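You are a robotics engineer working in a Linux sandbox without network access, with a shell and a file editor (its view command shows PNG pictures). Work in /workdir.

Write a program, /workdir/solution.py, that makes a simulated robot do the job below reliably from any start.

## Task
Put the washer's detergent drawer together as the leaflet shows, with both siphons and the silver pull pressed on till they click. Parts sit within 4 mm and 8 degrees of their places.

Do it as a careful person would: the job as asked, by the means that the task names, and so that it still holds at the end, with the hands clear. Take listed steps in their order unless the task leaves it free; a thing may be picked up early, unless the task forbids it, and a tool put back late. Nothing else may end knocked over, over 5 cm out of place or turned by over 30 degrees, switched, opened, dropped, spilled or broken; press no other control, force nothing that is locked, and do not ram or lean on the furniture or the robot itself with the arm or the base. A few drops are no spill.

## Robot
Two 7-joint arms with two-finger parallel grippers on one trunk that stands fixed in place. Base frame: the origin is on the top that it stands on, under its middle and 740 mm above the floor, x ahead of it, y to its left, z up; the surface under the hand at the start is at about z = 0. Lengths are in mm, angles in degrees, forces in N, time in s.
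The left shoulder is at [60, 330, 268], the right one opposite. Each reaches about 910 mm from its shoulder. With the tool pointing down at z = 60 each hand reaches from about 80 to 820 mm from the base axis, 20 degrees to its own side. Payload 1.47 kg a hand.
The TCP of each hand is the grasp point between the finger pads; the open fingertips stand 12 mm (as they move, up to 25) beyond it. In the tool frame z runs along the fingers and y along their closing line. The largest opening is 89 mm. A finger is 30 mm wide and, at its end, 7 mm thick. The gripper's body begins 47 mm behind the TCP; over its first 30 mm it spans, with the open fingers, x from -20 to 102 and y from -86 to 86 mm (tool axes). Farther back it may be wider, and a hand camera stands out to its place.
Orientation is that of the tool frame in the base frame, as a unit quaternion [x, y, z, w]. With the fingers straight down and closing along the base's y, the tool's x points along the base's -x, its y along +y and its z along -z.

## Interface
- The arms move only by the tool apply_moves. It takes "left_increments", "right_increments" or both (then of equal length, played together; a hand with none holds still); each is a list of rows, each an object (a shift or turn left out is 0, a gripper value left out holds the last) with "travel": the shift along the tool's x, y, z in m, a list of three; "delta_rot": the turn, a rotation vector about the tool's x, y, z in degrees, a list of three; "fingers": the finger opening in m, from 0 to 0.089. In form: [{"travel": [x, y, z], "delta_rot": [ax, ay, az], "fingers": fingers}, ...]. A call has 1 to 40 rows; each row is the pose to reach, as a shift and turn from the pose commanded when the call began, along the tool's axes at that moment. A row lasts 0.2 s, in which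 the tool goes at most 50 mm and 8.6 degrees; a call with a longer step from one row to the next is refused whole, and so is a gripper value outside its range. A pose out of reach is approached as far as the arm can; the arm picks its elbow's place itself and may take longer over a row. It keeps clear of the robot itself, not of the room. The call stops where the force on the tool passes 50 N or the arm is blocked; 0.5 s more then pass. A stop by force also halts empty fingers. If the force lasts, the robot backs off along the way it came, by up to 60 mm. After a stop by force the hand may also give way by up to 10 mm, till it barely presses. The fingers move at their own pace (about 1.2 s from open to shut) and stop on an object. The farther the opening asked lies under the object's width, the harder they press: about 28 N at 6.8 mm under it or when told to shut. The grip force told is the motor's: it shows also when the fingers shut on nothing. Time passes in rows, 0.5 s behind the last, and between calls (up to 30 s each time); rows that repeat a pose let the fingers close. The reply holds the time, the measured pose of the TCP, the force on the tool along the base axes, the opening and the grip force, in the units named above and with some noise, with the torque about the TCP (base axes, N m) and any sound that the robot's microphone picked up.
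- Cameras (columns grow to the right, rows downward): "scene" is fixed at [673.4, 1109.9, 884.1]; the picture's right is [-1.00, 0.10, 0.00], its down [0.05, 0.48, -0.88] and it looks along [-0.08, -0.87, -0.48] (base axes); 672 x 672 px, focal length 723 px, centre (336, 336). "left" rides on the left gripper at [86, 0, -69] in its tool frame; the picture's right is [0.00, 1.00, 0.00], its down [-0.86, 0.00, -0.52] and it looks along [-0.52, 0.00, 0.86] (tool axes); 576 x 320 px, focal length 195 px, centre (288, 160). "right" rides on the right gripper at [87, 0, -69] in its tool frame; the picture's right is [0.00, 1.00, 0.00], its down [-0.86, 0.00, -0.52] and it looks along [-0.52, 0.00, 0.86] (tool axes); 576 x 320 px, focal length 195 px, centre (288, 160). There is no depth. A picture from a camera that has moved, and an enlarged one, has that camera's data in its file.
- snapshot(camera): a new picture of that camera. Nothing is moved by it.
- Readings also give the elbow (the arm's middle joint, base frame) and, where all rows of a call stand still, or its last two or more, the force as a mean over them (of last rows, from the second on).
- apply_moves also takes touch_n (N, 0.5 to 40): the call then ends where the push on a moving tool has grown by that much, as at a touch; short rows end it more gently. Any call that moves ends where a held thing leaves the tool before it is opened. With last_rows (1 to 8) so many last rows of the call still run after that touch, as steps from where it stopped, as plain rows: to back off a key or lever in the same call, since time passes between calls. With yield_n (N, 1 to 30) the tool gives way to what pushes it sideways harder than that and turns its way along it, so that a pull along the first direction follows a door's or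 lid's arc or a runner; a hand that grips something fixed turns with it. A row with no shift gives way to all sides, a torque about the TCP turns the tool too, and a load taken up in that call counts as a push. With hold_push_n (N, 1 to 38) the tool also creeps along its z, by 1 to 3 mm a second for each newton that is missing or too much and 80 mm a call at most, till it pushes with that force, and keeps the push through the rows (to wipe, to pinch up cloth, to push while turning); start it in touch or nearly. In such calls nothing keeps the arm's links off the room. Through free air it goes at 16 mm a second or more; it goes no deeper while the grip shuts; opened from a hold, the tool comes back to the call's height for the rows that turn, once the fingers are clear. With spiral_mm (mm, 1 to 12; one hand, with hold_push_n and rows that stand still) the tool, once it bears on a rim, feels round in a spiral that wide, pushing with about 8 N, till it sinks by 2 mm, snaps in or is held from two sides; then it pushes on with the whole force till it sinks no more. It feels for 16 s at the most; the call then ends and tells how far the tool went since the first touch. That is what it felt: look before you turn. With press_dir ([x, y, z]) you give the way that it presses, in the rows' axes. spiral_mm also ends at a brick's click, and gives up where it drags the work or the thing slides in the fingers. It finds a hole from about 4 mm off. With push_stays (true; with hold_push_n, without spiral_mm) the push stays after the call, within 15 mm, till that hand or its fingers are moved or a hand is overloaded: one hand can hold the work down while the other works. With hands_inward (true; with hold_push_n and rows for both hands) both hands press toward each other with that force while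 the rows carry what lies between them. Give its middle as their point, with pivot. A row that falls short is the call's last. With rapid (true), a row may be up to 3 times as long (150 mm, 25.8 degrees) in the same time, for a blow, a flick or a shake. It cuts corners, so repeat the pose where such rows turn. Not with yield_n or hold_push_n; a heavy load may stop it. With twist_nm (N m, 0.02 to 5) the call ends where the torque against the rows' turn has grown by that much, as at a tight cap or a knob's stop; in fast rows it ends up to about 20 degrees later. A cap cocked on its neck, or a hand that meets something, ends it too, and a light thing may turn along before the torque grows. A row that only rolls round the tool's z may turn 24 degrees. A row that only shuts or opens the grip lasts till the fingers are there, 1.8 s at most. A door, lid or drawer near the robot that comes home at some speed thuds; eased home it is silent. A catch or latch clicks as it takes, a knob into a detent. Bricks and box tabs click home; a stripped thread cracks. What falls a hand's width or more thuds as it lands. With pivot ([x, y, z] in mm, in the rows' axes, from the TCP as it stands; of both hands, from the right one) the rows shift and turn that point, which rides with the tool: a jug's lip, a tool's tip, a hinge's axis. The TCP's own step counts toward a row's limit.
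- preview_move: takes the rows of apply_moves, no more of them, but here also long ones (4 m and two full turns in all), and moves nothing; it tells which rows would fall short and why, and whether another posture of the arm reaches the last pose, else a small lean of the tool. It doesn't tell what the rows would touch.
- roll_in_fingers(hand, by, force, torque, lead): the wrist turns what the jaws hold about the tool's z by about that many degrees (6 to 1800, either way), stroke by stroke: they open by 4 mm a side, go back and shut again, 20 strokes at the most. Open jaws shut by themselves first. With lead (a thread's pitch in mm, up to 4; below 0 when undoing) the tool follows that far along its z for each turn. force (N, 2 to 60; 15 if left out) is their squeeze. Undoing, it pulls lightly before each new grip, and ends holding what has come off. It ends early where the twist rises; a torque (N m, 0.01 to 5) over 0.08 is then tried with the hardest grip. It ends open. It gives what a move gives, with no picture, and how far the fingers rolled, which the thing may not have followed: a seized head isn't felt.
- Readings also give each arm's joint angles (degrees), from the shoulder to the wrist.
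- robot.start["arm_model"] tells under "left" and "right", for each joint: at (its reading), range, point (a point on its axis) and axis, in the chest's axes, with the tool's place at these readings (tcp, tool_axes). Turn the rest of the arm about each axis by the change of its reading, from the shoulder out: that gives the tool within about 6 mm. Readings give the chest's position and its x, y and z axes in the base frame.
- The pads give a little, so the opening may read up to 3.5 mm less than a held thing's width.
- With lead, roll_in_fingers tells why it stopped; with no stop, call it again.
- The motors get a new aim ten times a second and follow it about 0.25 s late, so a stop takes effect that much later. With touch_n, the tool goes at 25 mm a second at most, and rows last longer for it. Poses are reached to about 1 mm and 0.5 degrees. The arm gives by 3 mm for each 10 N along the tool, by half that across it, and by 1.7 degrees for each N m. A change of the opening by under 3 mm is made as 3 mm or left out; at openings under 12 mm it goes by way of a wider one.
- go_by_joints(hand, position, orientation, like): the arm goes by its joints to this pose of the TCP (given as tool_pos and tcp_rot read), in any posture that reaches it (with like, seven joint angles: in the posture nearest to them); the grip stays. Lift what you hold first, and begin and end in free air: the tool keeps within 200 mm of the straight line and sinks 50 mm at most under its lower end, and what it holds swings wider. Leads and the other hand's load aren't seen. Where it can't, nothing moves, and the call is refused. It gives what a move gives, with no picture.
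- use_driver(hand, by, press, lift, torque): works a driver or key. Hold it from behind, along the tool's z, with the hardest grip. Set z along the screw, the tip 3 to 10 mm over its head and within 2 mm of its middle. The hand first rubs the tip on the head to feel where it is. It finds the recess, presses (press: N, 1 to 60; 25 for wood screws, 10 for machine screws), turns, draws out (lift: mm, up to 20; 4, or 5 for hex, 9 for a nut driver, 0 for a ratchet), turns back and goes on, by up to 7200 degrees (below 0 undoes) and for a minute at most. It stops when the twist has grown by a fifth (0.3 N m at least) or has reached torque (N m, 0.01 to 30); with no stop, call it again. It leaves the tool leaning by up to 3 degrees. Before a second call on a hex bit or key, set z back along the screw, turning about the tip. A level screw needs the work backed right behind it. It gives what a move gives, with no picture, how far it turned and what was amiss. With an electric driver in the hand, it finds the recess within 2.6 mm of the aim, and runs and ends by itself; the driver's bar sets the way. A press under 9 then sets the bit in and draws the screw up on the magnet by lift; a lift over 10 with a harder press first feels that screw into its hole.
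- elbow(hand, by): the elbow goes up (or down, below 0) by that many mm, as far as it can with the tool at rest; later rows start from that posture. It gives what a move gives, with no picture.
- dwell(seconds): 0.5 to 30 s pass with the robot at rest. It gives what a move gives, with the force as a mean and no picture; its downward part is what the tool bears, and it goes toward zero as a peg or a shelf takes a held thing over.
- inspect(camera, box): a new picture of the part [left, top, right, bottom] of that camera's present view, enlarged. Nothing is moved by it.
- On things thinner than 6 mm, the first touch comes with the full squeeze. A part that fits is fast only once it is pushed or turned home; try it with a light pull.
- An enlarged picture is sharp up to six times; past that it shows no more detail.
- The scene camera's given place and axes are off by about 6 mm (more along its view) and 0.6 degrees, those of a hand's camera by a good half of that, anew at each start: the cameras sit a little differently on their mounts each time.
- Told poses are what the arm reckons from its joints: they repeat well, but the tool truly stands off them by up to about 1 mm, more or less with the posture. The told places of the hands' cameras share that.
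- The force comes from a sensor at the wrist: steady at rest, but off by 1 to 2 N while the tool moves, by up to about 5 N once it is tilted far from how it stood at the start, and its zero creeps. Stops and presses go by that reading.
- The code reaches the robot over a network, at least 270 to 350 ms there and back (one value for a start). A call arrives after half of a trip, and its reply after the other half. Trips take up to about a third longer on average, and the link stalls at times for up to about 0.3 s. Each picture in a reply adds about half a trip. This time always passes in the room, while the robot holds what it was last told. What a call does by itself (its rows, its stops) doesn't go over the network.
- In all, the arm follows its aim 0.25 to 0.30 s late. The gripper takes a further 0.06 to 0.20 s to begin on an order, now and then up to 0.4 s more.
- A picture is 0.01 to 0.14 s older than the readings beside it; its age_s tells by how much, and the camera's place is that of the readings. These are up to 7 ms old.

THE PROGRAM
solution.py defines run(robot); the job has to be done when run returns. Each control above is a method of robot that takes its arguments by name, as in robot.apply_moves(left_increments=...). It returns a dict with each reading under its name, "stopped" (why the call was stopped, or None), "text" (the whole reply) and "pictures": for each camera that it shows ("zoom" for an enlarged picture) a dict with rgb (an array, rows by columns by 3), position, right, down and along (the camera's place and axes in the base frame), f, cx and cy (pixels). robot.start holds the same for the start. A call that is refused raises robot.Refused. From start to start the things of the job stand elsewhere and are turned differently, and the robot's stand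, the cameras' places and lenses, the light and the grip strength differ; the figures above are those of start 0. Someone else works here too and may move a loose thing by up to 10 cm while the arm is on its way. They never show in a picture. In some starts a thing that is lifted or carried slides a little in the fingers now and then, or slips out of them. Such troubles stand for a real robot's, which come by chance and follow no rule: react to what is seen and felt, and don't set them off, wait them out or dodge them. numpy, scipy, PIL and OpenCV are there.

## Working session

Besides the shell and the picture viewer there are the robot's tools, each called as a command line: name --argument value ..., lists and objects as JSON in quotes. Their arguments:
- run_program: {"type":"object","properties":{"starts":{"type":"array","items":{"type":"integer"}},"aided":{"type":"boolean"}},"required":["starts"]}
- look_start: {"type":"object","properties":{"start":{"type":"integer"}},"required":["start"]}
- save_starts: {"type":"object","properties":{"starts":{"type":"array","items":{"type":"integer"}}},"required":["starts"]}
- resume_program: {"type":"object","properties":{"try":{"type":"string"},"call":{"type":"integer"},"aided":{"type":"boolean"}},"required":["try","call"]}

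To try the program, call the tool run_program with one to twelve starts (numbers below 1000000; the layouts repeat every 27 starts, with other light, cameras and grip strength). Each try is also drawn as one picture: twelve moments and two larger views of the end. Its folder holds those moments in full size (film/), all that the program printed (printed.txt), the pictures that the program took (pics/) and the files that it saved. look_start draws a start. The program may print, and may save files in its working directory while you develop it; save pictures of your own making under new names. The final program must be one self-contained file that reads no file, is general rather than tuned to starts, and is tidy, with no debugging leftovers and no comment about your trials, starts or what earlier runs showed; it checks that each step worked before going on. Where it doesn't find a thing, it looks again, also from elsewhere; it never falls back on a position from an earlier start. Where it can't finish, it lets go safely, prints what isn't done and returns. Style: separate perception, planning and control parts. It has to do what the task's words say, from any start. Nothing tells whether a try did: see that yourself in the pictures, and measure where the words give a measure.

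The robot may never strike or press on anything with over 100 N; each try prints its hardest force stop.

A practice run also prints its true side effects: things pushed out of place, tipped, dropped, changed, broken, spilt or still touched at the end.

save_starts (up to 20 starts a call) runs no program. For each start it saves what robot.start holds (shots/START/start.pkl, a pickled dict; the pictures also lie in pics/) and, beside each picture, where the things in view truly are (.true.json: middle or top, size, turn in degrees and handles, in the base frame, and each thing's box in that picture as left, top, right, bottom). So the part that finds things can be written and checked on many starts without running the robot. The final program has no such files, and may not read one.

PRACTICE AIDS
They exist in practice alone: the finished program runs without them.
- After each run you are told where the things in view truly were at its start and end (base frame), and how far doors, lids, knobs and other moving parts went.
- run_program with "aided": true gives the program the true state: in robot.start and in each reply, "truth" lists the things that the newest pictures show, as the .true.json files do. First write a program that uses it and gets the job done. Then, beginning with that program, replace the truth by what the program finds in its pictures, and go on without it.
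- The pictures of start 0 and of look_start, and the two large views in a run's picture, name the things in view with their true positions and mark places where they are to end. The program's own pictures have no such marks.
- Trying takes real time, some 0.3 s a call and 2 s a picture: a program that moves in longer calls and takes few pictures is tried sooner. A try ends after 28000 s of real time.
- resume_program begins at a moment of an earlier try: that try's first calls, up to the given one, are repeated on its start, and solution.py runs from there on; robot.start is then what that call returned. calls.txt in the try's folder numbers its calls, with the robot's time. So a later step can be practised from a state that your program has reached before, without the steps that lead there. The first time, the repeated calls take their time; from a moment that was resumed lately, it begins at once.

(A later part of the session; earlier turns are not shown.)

```bash
cd /workdir; cat src/job.py
```

```text
class Job:
    """Fits the parts one after the other."""

    def __init__(self, robot):
        self.scene = Scene()
        self.arms = Arms(robot, self.scene)
        self.lookout = Lookout(self.arms, self.scene)

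    def prepare(self):
        self.arms.clear_the_way()
        self.lookout.survey()

    def fit_part(self, part):
        """Looks how things stand with a part and does what that calls for, till it is fitted."""
        for attempt in range(14):
            if part.fitted:
                return
            try:
                if self.arms.loaded():
                    self.deliver_anew(self.arms.loaded(), give_up=attempt % 4 == 3)
                else:
                    self.step(part)
            except Setback as setback:
                print(f"The {part.name}: {setback}.")
                self.back_off()
        if not part.fitted:
            raise Setback(f"the {part.name} won't go in")

    def step(self, part):
        scene, lookout = self.scene, self.lookout
        views = lookout.locate(part)
        lookout.recheck(views, [thing for thing in scene.known(part) if not getattr(thing, "fitted", False)])
        hand = views[0].hand
        if np.linalg.norm(part.middle - apply(part.base.pose, part.seat)) < 120 and misfit(part)[2] < 25:
            lookout.locate(scene.shell)
        if seated(part) and part.clicked == part.clicks:
            part.fitted = True
        elif engaged(part):
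            self.press(part, hand)
        elif transfer := plan_step(self.arms.reaches(hand, part), part, scene.boards):
            log("plan", describe(transfer))  # dev
            self.take(part, transfer)
            self.deliver(transfer.reach, transfer.leaving)
        else:
            self.topple(part, hand)

    def back_off(self):
        """Lifts the hands out from among the things; fingers that hold nothing are opened a little first."""
        for hand in self.arms.hands:
            if hand.part and not hand.pinches(hand.grip.width):
                hand.forget_load()
            lowest = apply(hand.tool, hand.skin())[:, 2].min()
            if lowest < TRAVEL_HEIGHT:
                hand.rise(TRAVEL_HEIGHT + 5 - lowest, 8)

    def take(self, part, transfer):
        """Closes the fingers on a part and lifts it."""
        reach, grip, berth = transfer.reach, transfer.grip, transfer.taking
        hand, closing, tip = reach.hand, berth.tool[:3, 1], [fingertip(grip.width) * Z]
        rise = apply(part.pose, part.shape.skin)[:, 2].max() + 10 - apply(berth.tool, hand_skin(berth.opening, True))[:, 2].min()
        above = rise * unit(Z - closing[2] * closing)
        self.arms.go(reach, shifted(berth.tool, above), berth.posture, berth.opening)
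        at = self.lookout.glance(hand, part, part.middle, part.shape.radius + 8, (1.2, 1.2, 0.7, 0.7, 0.7, 1))
        if at is None:
            raise Setback("it is no longer there")
        part.pose, goal = at, at @ grip.hold
        hand.settle(shifted(goal, above), tip, 0.8)
        hand.slide(goal, 3, touch_n=5)
        log("down", twist_between(hand.tool, goal))  # dev
        if gap(hand.tool, goal)[0] > 2.5:
            raise Setback("the fingers met something")
        slack = apply(inverse(goal), hand.tool[:3, 3]) * (1, 0, 1)
        hand.set_fingers(0)
        log("shut", hand.width, hand.force)  # dev
        if not hand.pinches(grip.width):
            hand.set_fingers(berth.opening)
            raise Setback("the fingers missed it")
        hand.bear(part, replace(grip, hold=grip.hold @ pose(slack)))
        part.clicked = False
        if reason := hand.rise(45, 8):
            raise Setback(f"the lift was {reason}")
        self.lookout.held(hand)

    def deliver(self, reach, berth):
        hand, part = reach.hand, reach.hand.part
        if not berth.goal.is_seat:
            self.set_down(reach, berth)
            return
        snaps = hand.snaps
        self.insert(reach, berth)
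        part.clicked = part.clicks and hand.snaps > snaps
        if part.clicks:
            self.press(part, hand)
        else:
            self.check(part, hand)

    def deliver_anew(self, hand, give_up):
        """Looks again for the seat of what the hand holds; where it can't be brought there, it is set down."""
        part = hand.part
        self.lookout.locate(self.scene.shell)
        self.lookout.held(hand)
        reach = self.arms.reach(hand)
        berth = not give_up and lean(hand.grip, part.base.pose) < 70 and plan_leaving(reach, hand.grip, seats(part))
        berth = berth or plan_setting_down(reach, part, hand.grip, self.scene.boards)
        if not berth:
            raise Setback("there is no place for it")
        self.deliver(reach, berth)

    def let_go(self, hand, opening):
        hand.forget_load()
        hand.set_fingers(opening)
        hand.rise(45, 8)

    def set_down(self, reach, berth):
        hand, part, goal = reach.hand, reach.hand.part, berth.goal.pose
        self.arms.go_over(reach, goal @ hand.grip.hold, berth.posture)
        hold = self.lookout.held(hand)
        hand.settle(shifted(goal, 5 * Z) @ hold, apply(inverse(hold), [part.shape.middle]), 1.5)
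        hand.slide(shifted(goal, -3 * Z) @ hold, 0.6, touch_n=2.5)
        log("set down", twist_between(hand.tool @ inverse(hold), goal), hand.force)  # dev
        self.let_go(hand, berth.opening)
        part.pose = goal

    def insert(self, reach, berth):
        """Lines a held part up over its seat by sight, lowers it in by touch and lets it go."""
        hand, part, base = reach.hand, reach.hand.part, reach.hand.part.base
        in_base = pose(part.seat, base.pose[:3, :3].T @ berth.goal.pose[:3, :3])
        foot = [(x, y, 0) for x, y in itertools.product(*zip(part.shape.low[:2], part.shape.high[:2]))]
        self.arms.go_over(reach, berth.goal.pose @ hand.grip.hold, berth.posture)
        for look in range(4):
            hold = self.lookout.held(hand)
            at = self.lookout.glance(hand, base, apply(base.pose, part.seat) + 30 * Z, 100, BASE_PLAY)
            if at is None:
                raise Setback(f"the {base.name} has moved")
            seat = at @ in_base
            aim = at @ shifted(in_base, (part.lead_in + 3) * Z + np.multiply(part.stand_off, look == 0)) @ hold
            miss = np.abs(apply(aim @ inverse(hold), foot) - apply(hand.tool @ inverse(hold), foot))[:, :2].max()
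            hand.settle(aim, apply(inverse(hold), foot), 0.3 if look else 0.8)
            if look and miss < 1.5:
                break
        self.scene.put(base, at)

        def height():
            return (hand.tool @ inverse(hold))[2, 3] - seat[2, 3]

        stopped = hand.rise(-9, 0.8, touch_n=3)
        log("lead", height(), bool(stopped), hand.force, twist_between(hand.tool @ inverse(hold), seat))  # dev
        if not stopped:
            stopped = hand.rise(berth.drop - 1 - height(), 1.2, touch_n=4)
            log("in", height(), bool(stopped), hand.force, twist_between(hand.tool @ inverse(hold), seat))  # dev
        if height() > max(berth.drop + 3.5, part.lead_in - 7) and hand.pinches(hand.grip.width):
            reply = hand.run([np.zeros(6)] * 2, hold_push_n=8, spiral_mm=3, press_dir=(-Z @ hand.tool[:3, :3]).tolist())
            log("SPIRAL", height(), reply["stopped"], twist_between(hand.tool @ inverse(hold), seat))  # dev
        if height() > max(berth.drop + 3.5, part.lead_in - 7):
            raise Setback("it doesn't find its way in")
        self.let_go(hand, berth.opening)
        part.pose = shifted(seat, max(height() - 45 - berth.drop, 0) * Z)

    def press(self, part, hand):
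        """Presses a part home with the shut fingertips, harder and harder till it clicks."""
        crown = part.crown or (0, 0, part.shape.high[2])
        seat = part.base.pose @ pose(part.seat, part.base.pose[:3, :3].T @ part.pose[:3, :3])
        way = apply(seat, crown) - apply(part.pose, crown)
        for reach in self.arms.reaches(hand, part):
            if berth := plan_poke(reach, apply(part.pose, crown), yaw_of(seat) + np.arange(0, 360, 45), (0 * Z, way[2] * Z)):
                break
        else:
            raise Setback("the fingers can't get at its top")
        hand, tip = reach.hand, [fingertip(0) * Z]
        self.arms.go(reach, shifted(berth.tool, 25 * Z), berth.posture, 0)
        at = self.lookout.glance(hand, part, part.middle, part.shape.radius + 10, (1, 1, 3, 1, 1, 1))
        if at is None:
            raise Setback("it isn't in its seat")
        berth.tool[:3, 3] += apply(at, crown) - apply(part.pose, crown)
        hand.settle(shifted(berth.tool, 10 * Z), tip, 0.8)
        snaps, rest = hand.snaps, hand.force
        hand.slide(shifted(berth.tool, (way[2] - 4) * Z), 1.2, touch_n=4)
        log("touch", hand.tool[2, 3] - berth.tool[2, 3] - way[2], hand.force)  # dev
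        limit = 42 if part.clicks and not part.clicked else 15
        for _ in range(12):
            missing = limit - (hand.force - rest)[2]
            if missing < 3 or hand.snaps > snaps or hand.rise(-min(2.5, missing / 5), 1.0):
                break
            log("press", hand.tool[2, 3] - berth.tool[2, 3] - way[2], hand.force)  # dev
        part.clicked = part.clicks and (part.clicked or hand.snaps > snaps or missing < 3)
        hand.run([np.r_[0, 0, height, 0, 0, 0] for height in (4, 8, 14, 25, 40, 55)])
        part.pose = seat
        self.check(part, hand)

    def check(self, part, hand):
        """Notes the part as fitted if the pictures from where the hand is show it in its seat."""
        shell, local = self.scene.shell, inverse(self.scene.shell.pose) @ part.pose
        at = self.lookout.glance(hand, shell, part.middle, 110, (2, 2, 0.3, 0.1, 0.1, 1))
        if at is not None:
            self.scene.put(shell, at)
            part.pose = at @ local
            at = self.lookout.glance(hand, part, part.middle, part.shape.radius + 10, (0.7, 0.7, 4, 1.5, 1.5, 1))
        if at is not None:
            part.pose = at
            part.fitted = seated(part) and part.clicked == part.clicks
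        log("CHECK", part.name, part.fitted, list(misfit(part)))  # dev

    def topple(self, part, hand):
        """Pushes the pull upright where it leans so that it can't be taken hold of."""
        for reach in self.arms.reaches(hand, part) if part is self.scene.parts[-1] and 0.5 < part.pose[2, 1] < 0.95 else ():
            berth, push = plan_toppling(reach, part)
            if berth:
                self.arms.go(reach, berth.tool, berth.posture, 0)
                reach.hand.slide(shifted(berth.tool, push), 2, touch_n=6)
                reach.hand.rise(50)
                return
        raise Setback("it can't be taken hold of")

    def inspect(self):
        """Looks at the drawer from several sides; a part that isn't seen in its seat no longer counts as fitted."""
        scene, shell = self.scene, self.scene.shell
        views = self.lookout.around(shell, 210, 4)
        if self.lookout.find(shell, views, shell.middle, 20) < 0.42:
            self.lookout.locate(shell)
            views = self.lookout.around(shell, 210, 4)
        for part in scene.parts:
            others = scene.known(part)
            part.pose = fit(part.shape, part.pose, views, (2, 2, 3, 2, 2, 2), (3, 2, 1.4, 1, 0.7, 0.5), others)
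            part.fitted = part.fitted and support(part.shape, part.pose, views, others)[0] > 0.4 and seated(part)
            log("FINAL", part.name, part.fitted, support(part.shape, part.pose, views, others)[0], list(misfit(part)))  # dev

    def withdraw(self):
        """Sets down what is still held and takes the hands clear."""
        for hand in self.arms.hands:
            with contextlib.suppress(Setback):
                if hand.part:
                    self.deliver_anew(hand, give_up=True)
            if hand.part:
                hand.rise(-apply(hand.tool, hand.skin())[:, 2].min(), 4, touch_n=3)
                self.let_go(hand, hand.width + 10)
            with contextlib.suppress(Setback):
                self.back_off()
                self.arms.park(hand)


def run(robot):
    job = Job(robot)
    parts = job.scene.parts
    try:
        job.prepare()
        for _ in range(3):
            for part in parts:
                job.fit_part(part)
            job.inspect()
            if all(part.fitted for part in parts):
                break
    except (Setback, robot.Refused) as trouble:
        print(f"Stopped: {trouble}.")
    job.withdraw()
    missing = [part.name for part in parts if not part.fitted]
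    print(f"Not fitted: {', '.join(missing)}." if missing else "The drawer is put together.")
```

```bash
cd /workdir; cat src/geom.py src/parts.py
```

```text
"""Assembles the washer's detergent drawer. Lengths are in mm, angles in degrees, poses are 4 x 4 matrices."""
import collections
import contextlib
import functools
import itertools
from dataclasses import dataclass, field, replace

import cv2
import numpy as np
from scipy.spatial.transform import Rotation

cv2.setNumThreads(1)

# ======================================================================================================================
# Geometry
# ======================================================================================================================
X, Y, Z = np.eye(3)


def unit(v):
    v = np.asarray(v, float)
    return v / np.maximum(np.linalg.norm(v, axis=-1, keepdims=True), 1e-12)


def cross(a, b):
    return a[..., [1, 2, 0]] * b[..., [2, 0, 1]] - a[..., [2, 0, 1]] * b[..., [1, 2, 0]]


def turn(axis, by=1.0):
    """Rotation matrix of the rotation vector axis * by."""
    return Rotation.from_rotvec(np.asarray(axis, float) * by, degrees=True).as_matrix()


def rotvec(rot):
    return Rotation.from_matrix(rot).as_rotvec(degrees=True)


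def pose(position=(0, 0, 0), rot=None):
    out = np.eye(4)
    out[:3, 3] = position
    if rot is not None:
        out[:3, :3] = rot
    return out


def inverse(t):
    return pose(-t[:3, :3].T @ t[:3, 3], t[:3, :3].T)


def apply(t, points):
    return np.asarray(points, float) @ t[:3, :3].T + t[:3, 3]


def shifted(t, by):
    return pose(t[:3, 3] + by, t[:3, :3])


def nudged(t, twist):
    """The pose shifted by twist[:3] and turned about its own origin by twist[3:], both in the outer frame."""
    return pose(t[:3, 3] + twist[:3], turn(twist[3:]) @ t[:3, :3])


def twist_between(a, b):
    return np.r_[b[:3, 3] - a[:3, 3], rotvec(b[:3, :3] @ a[:3, :3].T)]


def gap(a, b):
    """Distance and angle between two poses."""
    twist = twist_between(a, b)
    return np.linalg.norm(twist[:3]), np.linalg.norm(twist[3:])


def yaw_of(t):
    return np.degrees(np.arctan2(t[1, 0], t[0, 0]))


def angle(a, b):
    return np.degrees(np.arccos(np.clip(np.dot(a, b), -1, 1)))


class Box:
    """A block given by its extents, optionally placed by a pose; `bevel` rounds its edges (along x, y and z)."""

    def __init__(self, xs, ys, zs, bevel=0.3, at=None):
        limits = np.sort(np.array([xs, ys, zs], float), axis=1)
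        self.half = (limits[:, 1] - limits[:, 0]) / 2
        self.frame = (np.eye(4) if at is None else at) @ pose(limits.mean(axis=1))
        self.bevel = np.broadcast_to(bevel, 3)

    def planes(self):
        normals = np.vstack([self.frame[:3, :3].T, -self.frame[:3, :3].T])
        return normals, normals @ self.frame[:3, 3] + np.tile(self.half, 2)

    def distance(self, points):
        over = np.abs(apply(inverse(self.frame), points)) - self.half
        return np.linalg.norm(np.maximum(over, 0), axis=-1) + np.minimum(over.max(axis=-1), 0)

    def skin(self, step):
        axes = [np.linspace(-h, h, int(np.ceil(2 * h / step)) + 1) for h in self.half]
        grid = np.stack(np.meshgrid(*axes), -1).reshape(-1, 3)
        return apply(self.frame, grid[(np.abs(grid) >= self.half - 1e-6).any(axis=1)])

    def edges(self, step):
        """Rows of: centre of the rounding, tangent, both faces' normals, radius, limb side (0 for a true edge)."""
        rows, axes = [], self.frame[:3, :3].T
        for k, (a, b) in itertools.product(range(3), itertools.product((-1, 1), repeat=2)):
            i, j, r = (k + 1) % 3, (k + 2) % 3, self.bevel[k]
            length = max(self.half[k] - max(self.bevel[i], self.bevel[j]), 0)
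            count = max(int(2 * length / step + 0.6), 2 if length > 0.8 else 0)
            for s in ((np.arange(count) + 0.5) / max(count, 1) * 2 - 1) * length:
                centre = s * axes[k] + a * (self.half[i] - r) * axes[i] + b * (self.half[j] - r) * axes[j]
                rows.append(np.r_[self.frame[:3, 3] + centre, axes[k], a * axes[i], b * axes[j], r, 0])
        return rows


class Rod:
    """An upright cylinder."""

    def __init__(self, x, y, radius, zs, bevel=0.3):
        self.centre = np.array([x, y, np.mean(zs)])
        self.radius, self.half, self.bevel = radius, abs(zs[1] - zs[0]) / 2, bevel

    @staticmethod
    def _ring(count):
        angles = np.arange(count) * 2 * np.pi / count
        return np.c_[np.cos(angles), np.sin(angles), 0 * angles]

    def planes(self):
        normals = np.vstack([self._ring(12), Z, -Z])
        return normals, normals @ self.centre + np.r_[np.full(12, 0.965 * self.radius), self.half, self.half]

    def distance(self, points):
        d = points - self.centre
        over = np.stack([np.hypot(d[..., 0], d[..., 1]) - self.radius, np.abs(d[..., 2]) - self.half], -1)
        return np.linalg.norm(np.maximum(over, 0), axis=-1) + np.minimum(over.max(axis=-1), 0)

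    def skin(self, step):
        ring = self._ring(max(8, int(2 * np.pi * self.radius / step))) * self.radius
        heights = np.linspace(-self.half, self.half, int(np.ceil(2 * self.half / step)) + 1)
        return self.centre + np.vstack([ring + h * Z for h in heights] + [self.half * Z, -self.half * Z])

    def edges(self, step):
        rows, r = [], self.bevel
        for out, end in itertools.product(self._ring(2 * int(np.pi * self.radius / step + 3.77)), (-1, 1)):
            centre = self.centre + (self.radius - r) * out + end * (self.half - r) * Z
            rows.append(np.r_[centre, cross(Z, out), out, end * Z, r, 0])
        count = int(2 * self.half / step + 0.77)
        for s, side in itertools.product(((np.arange(count) + 0.5) / count * 2 - 1) * (self.half - r), (-1, 1)):
            rows.append(np.r_[self.centre + s * Z, Z, X, Y, self.radius, side])
        return rows


class Shape:
    """A union of convex solids."""

    def __init__(self, solids, step=3.0):
        self.solids, self.step = solids, step
        planes = [s.planes() for s in solids]
        self.normals = np.vstack([n for n, _ in planes]).astype(np.float32)
        self.offsets = np.concatenate([d for _, d in planes]).astype(np.float32)
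        self.first_plane = np.cumsum([0] + [len(d) for _, d in planes[:-1]])
        self.skin = np.vstack([s.skin(6.0) for s in solids])
        self.low, self.high = self.skin.min(axis=0), self.skin.max(axis=0)
        self.middle = (self.low + self.high) / 2
        self.radius = np.linalg.norm(self.skin - self.middle, axis=1).max()
        self._edges = None

    def distance(self, points):
        return np.min([s.distance(points) for s in self.solids], axis=0)

    @property
    def edges(self):
        """Samples of the convex edges and round limbs that lie on the union's surface."""
        if self._edges is None:
            rows = np.array([row for s in self.solids for row in s.edges(self.step)])
            centre, n1, n2, r, limb = rows[:, :3], rows[:, 6:9], rows[:, 9:12], rows[:, 12:13], rows[:, 13] != 0
            corner = centre + r * (n1 + n2)
            beside = [corner + 0.1 * (a * n1 + b * n2) for a, b in ((1, 1), (1, -1), (-1, 1))]
            free = np.all([self.distance(p) > 0 for p in beside], axis=0)
            self._edges = rows[np.where(limb, self.distance(centre + (r + 0.1) * X) > 0, free)]
        return self._edges

    def pierced(self, eye, points, beyond=False):
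        """Whether the lines of sight from eye to the points (or on past them) pass through the shape."""
        room = self.offsets - self.normals @ eye.astype(np.float32)
        rate = (points - eye).astype(np.float32) @ self.normals.T
        with np.errstate(divide="ignore", invalid="ignore"):
            at = room / rate
        enter = np.maximum.reduceat(np.where(rate < 0, at, 0), self.first_plane, axis=1)
        leave = np.minimum.reduceat(np.where(rate >= 0, at, np.inf), self.first_plane, axis=1)
        return (np.maximum(enter, 0) < np.minimum(leave, np.inf if beyond else 1)).any(axis=1)

    def visible_edges(self, eye):
        """Points, tangents and outward directions of the edges seen from eye, and which of them are outline."""
        e = self.edges
        centre, tangent, n1, n2, r, side = e[:, :3], e[:, 3:6], e[:, 6:9], e[:, 9:12], e[:, 12:13], e[:, 13]
        sight = unit(eye - centre)
        across = unit(cross(tangent, sight))
        f1, f2, limb = (n1 * sight).sum(1), (n2 * sight).sum(1), side != 0
        across *= np.where(limb, side, np.sign((across * (n1 + n2)).sum(1)))[:, None]
        contour = limb | (f1 * f2 < 0)
        points = centre + r * np.where(contour[:, None], across, unit(n1 + n2))
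        probe = np.where(limb[:, None], centre + (r + 0.2) * across, centre + (r + 0.1) * (n1 + n2))
        crease = (np.minimum(f1, f2) > 0) & (r[:, 0] < 2)
        index = np.flatnonzero((contour | crease) & (np.abs((tangent * sight).sum(1)) < 0.97))
        index = index[~self.pierced(eye, probe[index])]
        outline = contour[index] & ~self.pierced(eye, probe[index] + 0.6 * across[index], beyond=True)
        return points[index], tangent[index], across[index], outline, index


# ======================================================================================================================
# The things of the job
# ======================================================================================================================
SIDES = (-1, 1)
BOARD_TOP = 8
TABLE_MIDDLE = np.array([450, 0])


def _both(low, high):
    return (low, high), (-low, -high)


def _tube(outer, inner, zs, bevel):
    """The four walls of a rectangular tube, given by its outer and inner half sizes."""
    return ([Box((-outer[0], outer[0]), ys, zs, bevel) for ys in _both(inner[1], outer[1])]
            + [Box(xs, (-inner[1], inner[1]), zs, bevel) for xs in _both(inner[0], outer[0])])


def _shell():
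    """Its frame: x across the lanes, y from the front wall to the posts, z up from its underside."""
    solids = _tube((85, 115), (82, 112), (0, 40), 0.3) + [Box((-82, 82), (-112, 112), (0, 4))]
    solids += [Box((x, x + 3), (-112, 112), (3, 40)) for x in (-18, 35)]
    for y, walls in ((70, (-82, -22)), (2, (-82, -22)), (-25, (38, 78))):
        solids += [Box((x, x + 4), (y + s * 2.6, y + s * 5.6), (3, 38), 0.5) for x in walls for s in SIDES]
    solids += [Box((-15, 35), (y - 1.5, y + 1.5), (27, 40), 0.5) for y in (-102.8, -13.2)]
    solids += [Box((x, x + 4), (-101.3, -14.7), (3, 33)) for x in (-15, 31)]
    solids += [Box((-70, -30), (y - 1.5, y + 1.5), (3, 12), 0.5) for y in (-85.3, -30.7)]
    for x, y, r in ((10, 78, 5), (60, 55, 7)):
        solids += [Rod(x, y, r, (8, 35), 1.5), Rod(x, y, r + 3.5, (3, 8))]
    return Shape(solids + [Box((3, 17), (23, 27), (3, 32), 0.8)])


def _board(half_width, rails):
    """A wooden board with rails, each given as middle, half length, half thickness and top."""
    return Shape([Box((-half_width, half_width), (-130, 130), (0, BOARD_TOP))]
                 + [Box((x - a, x + a), (y - b, y + b), (BOARD_TOP, top)) for x, y, a, b, top in rails], 6.0)


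def _leaflet():
    sheet = Box((-210, 210), (0, 3), (0, 301), at=pose((0, -98, 4), turn(X, -30)))
    return Shape([sheet, Box((-210, 210), (-95, 96), (0, 2))], 8.0)


def _siphon(radius):
    return Shape([Rod(0, 0, radius, (0, 38), 0.2), Rod(0, 0, radius + 1.8, (38, 48), 1.2)], 2.0)


def _flap(half_width):
    return Shape([Box((-half_width, half_width), (-1.9, 1.9), (0, 53.6), 0.8)], 2.5)


def _catch():
    return Shape(_tube((10.6, 5.75), (7.6, 2.75), (0, 36), 0.3) + [Box((-13, 13), (-8, 8), (36, 48), 1.4)], 2.0)


def _cup():
    return Shape(_tube((30.5, 25), (27.5, 22), (0, 48), (1, 1, 4.3)) + [Box((-27.5, 27.5), (-22, 22), (0, 3))])


def _cover():
    return Shape([Box((-24.3, 24.3), (-42.5, 42.5), (0, 4)), Box((-3, 3), (-16, 16), (4, 22), 1.0)], 2.5)


def _panel():
    """Its back face lies in y = 0, with the hooks behind it."""
    solids = [Box((-95, 95), (-14, 0), (0, 58), 1.0)]
    solids += [Box(xs, (-14, 0), (55, 70), 1.0) for xs in _both(50.2, 95)]
    for xs in _both(61, 81):
        solids += [Box(xs, (0, 7.7), (40, 45), 0.5), Box(xs, (4.2, 7.7), (20, 41), 0.5)]
    return Shape(solids)


def _pull():
    """A channel that opens downward, with its lip toward -y."""
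    legs = [Box((-49, 49), ys, (0, 12)) for ys in _both(7.8, 10.8)]
    return Shape(legs + [Box((-49, 49), (-10.8, 10.8), (10, 22), 1.5), Box((-40, 40), (-20.8, -9), (17, 22), 1.5)], 2.5)


@dataclass(eq=False)
class Pinch:
    """Two opposite faces to hold a part by: a spot midway between them, their normal and their distance."""
    spot: tuple
    axis: np.ndarray
    width: float
    cost: float = 0.0
    depths: tuple = (2, 4, 6)  # how far the fingertips may go past the spot


@dataclass(eq=False)
class Thing:
    name: str
    shape: Shape
    colour: str
    rests: tuple = (np.eye(3),)  # the ways that it can lie, the handiest first
    twins: int = 1  # it looks the same at so many turns about its z
    pose: np.ndarray = None

    @property
    def middle(self):
        return apply(self.pose, self.shape.middle)

    def eased(self, at):
        """The rotation of a pose, eased into the nearest way that the thing can lie."""
        spins = np.linspace(0, 360, self.twins if self.twins < 3 else 120, endpoint=False)
        ups = [at[:3, :3] @ turn(Z, spin) @ rest[2] for rest in self.rests for spin in spins]
        up = max(ups, key=lambda v: v[2])
        return turn(unit(cross(up, Z)), angle(up, Z)) @ at[:3, :3]


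@dataclass(eq=False)
class Part(Thing):
    pinches: list = field(default_factory=list)
    board: Thing = None  # on or near which it is laid out
    base: Thing = None  # what it is fitted to
    seat: tuple = (0, 0, 0)  # in the frame of its base
    lead_in: float = 0.0  # how far over its seat it begins to engage
    stand_off: tuple = (0, 0, 0)  # where it passes beside its seat on the way down to there
    crown: tuple = None  # where to press it, if not on the middle of its top
    clicks: bool = False
    held: bool = False
    clicked: bool = False
    fitted: bool = False


def drawer():
    """The shell, the things that stand around it, and the parts in the order of the leaflet."""
    up, lying, over = np.eye(3), turn(X, 90), turn(X, 180)

    def siphon(colour, radius, seat):
        pinches = [Pinch((0, 0, 42), X, 2 * radius + 3.6, 0, (3, 5, 7))]
        pinches += [Pinch((0, 0, z), X, 2 * radius, 2, (3, 5, 7)) for z in (21, 9)]
        return Part(f"{colour} siphon", _siphon(radius), colour, (up, turn(X, 87), over), 24,
                    pinches=pinches, seat=seat, lead_in=27, clicks=True)

    def flap(name, colour, half_width, seat):
        pinches = [Pinch((0, 0, 46), Y, 3.8), Pinch((0, 0, 44), X, 2 * half_width, 6, (0, 3, 6))]
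        return Part(name, _flap(half_width), colour, (up, lying), 2, pinches=pinches, seat=seat, lead_in=36)

    catch_pinches = [Pinch((x, 0, 42), Y, 16, abs(x) / 4) for x in (0, -8, 8)]
    catch_pinches += [Pinch((0, y, 42), X, 26, 1 + abs(y) / 2) for y in (0, -4, 4)]
    cup_pinches = [Pinch((0, 0, 40), Y, 50), Pinch((0, 0, 40), X, 61, 1), Pinch((0, 0, 10), Y, 50, 6)]
    cup_pinches += [Pinch((0, s * 23.5, 41), Y, 3, 3) for s in SIDES] + [Pinch((s * 29, 0, 41), X, 3, 4) for s in SIDES]
    panel_pinches = [Pinch((x, -7, 50), Y, 14, abs(x) / 12) for x in (0, -25, 25)]
    panel_pinches += [Pinch((s * 80, -7, 35), Z, 70, 8) for s in SIDES]
    pull_pinches = [Pinch((0, -5, 19.5), Y, 31.6, 0, (6, 9, 12)), Pinch((0, -17.5, 19.5), X, 80, 4, (1, 2.5, 4)),
                    Pinch((0, -6, 11), Z, 22, 1)]
    parts = [
        siphon("pink", 10.8, (60, 55, 8)),
        siphon("blue", 8.8, (10, 78, 8)),
        Part("release catch", _catch(), "green", (up, turn(X, 87), turn(Y, 86), over), 2, seat=(10, 25, 4), lead_in=28,
             pinches=catch_pinches),
        flap("orange flap", "orange", 21, (60, -25, 4)),
        flap("teal flap", "teal", 31, (-50, 2, 4)),
        flap("dark sieve", "dark", 31, (-50, 70, 4)),
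        Part("slotted cover", _cover(), "yellow", (up, turn(Y, 138)), 2, seat=(10, -58, 33), lead_in=7,
             pinches=[Pinch((0, 0, 16), X, 6), Pinch((0, 0, 2), X, 48.6, 8)]),
        Part("gel cup", _cup(), "purple", (up, lying, turn(Y, 90), over), 2, seat=(-50, -58, 4), lead_in=36,
             pinches=cup_pinches),
        Part("front panel", _panel(), "white", (up, lying), seat=(0, -114.9, 1), lead_in=20, stand_off=(0, -3.5, 0),
             crown=(0, -7, 58), pinches=panel_pinches),
        Part("silver pull", _pull(), "silver", (up, turn(X, -90), turn(X, 55), over), seat=(0, -7, 48), lead_in=22,
             pinches=pull_pinches, clicks=True)]
    insert_rails = [(-50, -85 + s * 4.5, 15, 2, 22) for s in SIDES] + [(50, y, 25, 3, 16) for y in (50, 100)]
    panel_rails = [(x, -75 + s * 4.5, 20, 2, 22) for x in (-50, 50) for s in SIDES]
    panel_rails += [(0, y, 50, 2.5, 22) for y in (85, 105)]
    around = [Thing("leaflet", _leaflet(), "white"), Thing("insert board", _board(100, insert_rails), "wood"),
              Thing("panel board", _board(105, panel_rails), "wood")]
    shell = Thing("shell", _shell(), "white")
    for part in parts:
        part.board = around[2 if part.colour in ("teal", "dark", "white", "silver") else 1]
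        part.base = parts[-2] if part is parts[-1] else shell
    return shell, around, parts


CAMERA = pose((86, 0, -69), np.c_[Y, (-0.857, 0, -0.516), (-0.516, 0, 0.857)])
FULL_OPENING = 89.0
NARROW = 14  # the opening at which the fingers hide least


def fingertip(width):
    """How far the fingertips stand beyond the tool point at this opening."""
    return 24.6 - 55 + np.sqrt(55 ** 2 - (width / 2 - 9.5) ** 2)


def finger_solids(width):
    half, tip, solids = width / 2, fingertip(width), []
    for x, y0, y1, z0, z1 in ((15, 0, 7, 0, 39), (7.5, 6, 12, 9, 40), (13, 2, 17, 39, 54), (13, -4, 45, 54, 82)):
        solids += [Box((-x, x), ys, (tip - z1, tip - z0)) for ys in _both(half + y0, half + y1)]
    return solids


def finger_links(width):
    """What else of the gripper shows in its own camera."""
    half, tip = width / 2, fingertip(width)
    links = [Box((-11, 11), ys, (max(tip - 70, -50), tip - 45)) for ys in _both(half - 4, half + 36)]
    return links + [Box((10, 31), (-55, 55), (-50, -45))]


@functools.cache
def gripper_shape(width):
    return Shape(finger_solids(width)[:6] + finger_links(width))


@functools.cache
def hand_skin(width, tips_only=False):
    """Points on the gripper, its camera and the wrist, in the tool frame."""
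    tips = [s.skin(4.0) for s in finger_solids(width)[:4]]
    body = [Box((-23, 31), (-55, 55), (-150, -45)), Box((-62, -23), (-21, 21), (-129, -76)),
            Box((69, 116), (-19, 19), (-104, -60)), Box((31, 90), (-15, 15), (-128, -84)), Rod(0, 0, 48, (-260, -140))]
    return np.vstack(tips if tips_only else tips + [s.skin(10.0) for s in finger_solids(width)[4:] + body])
```

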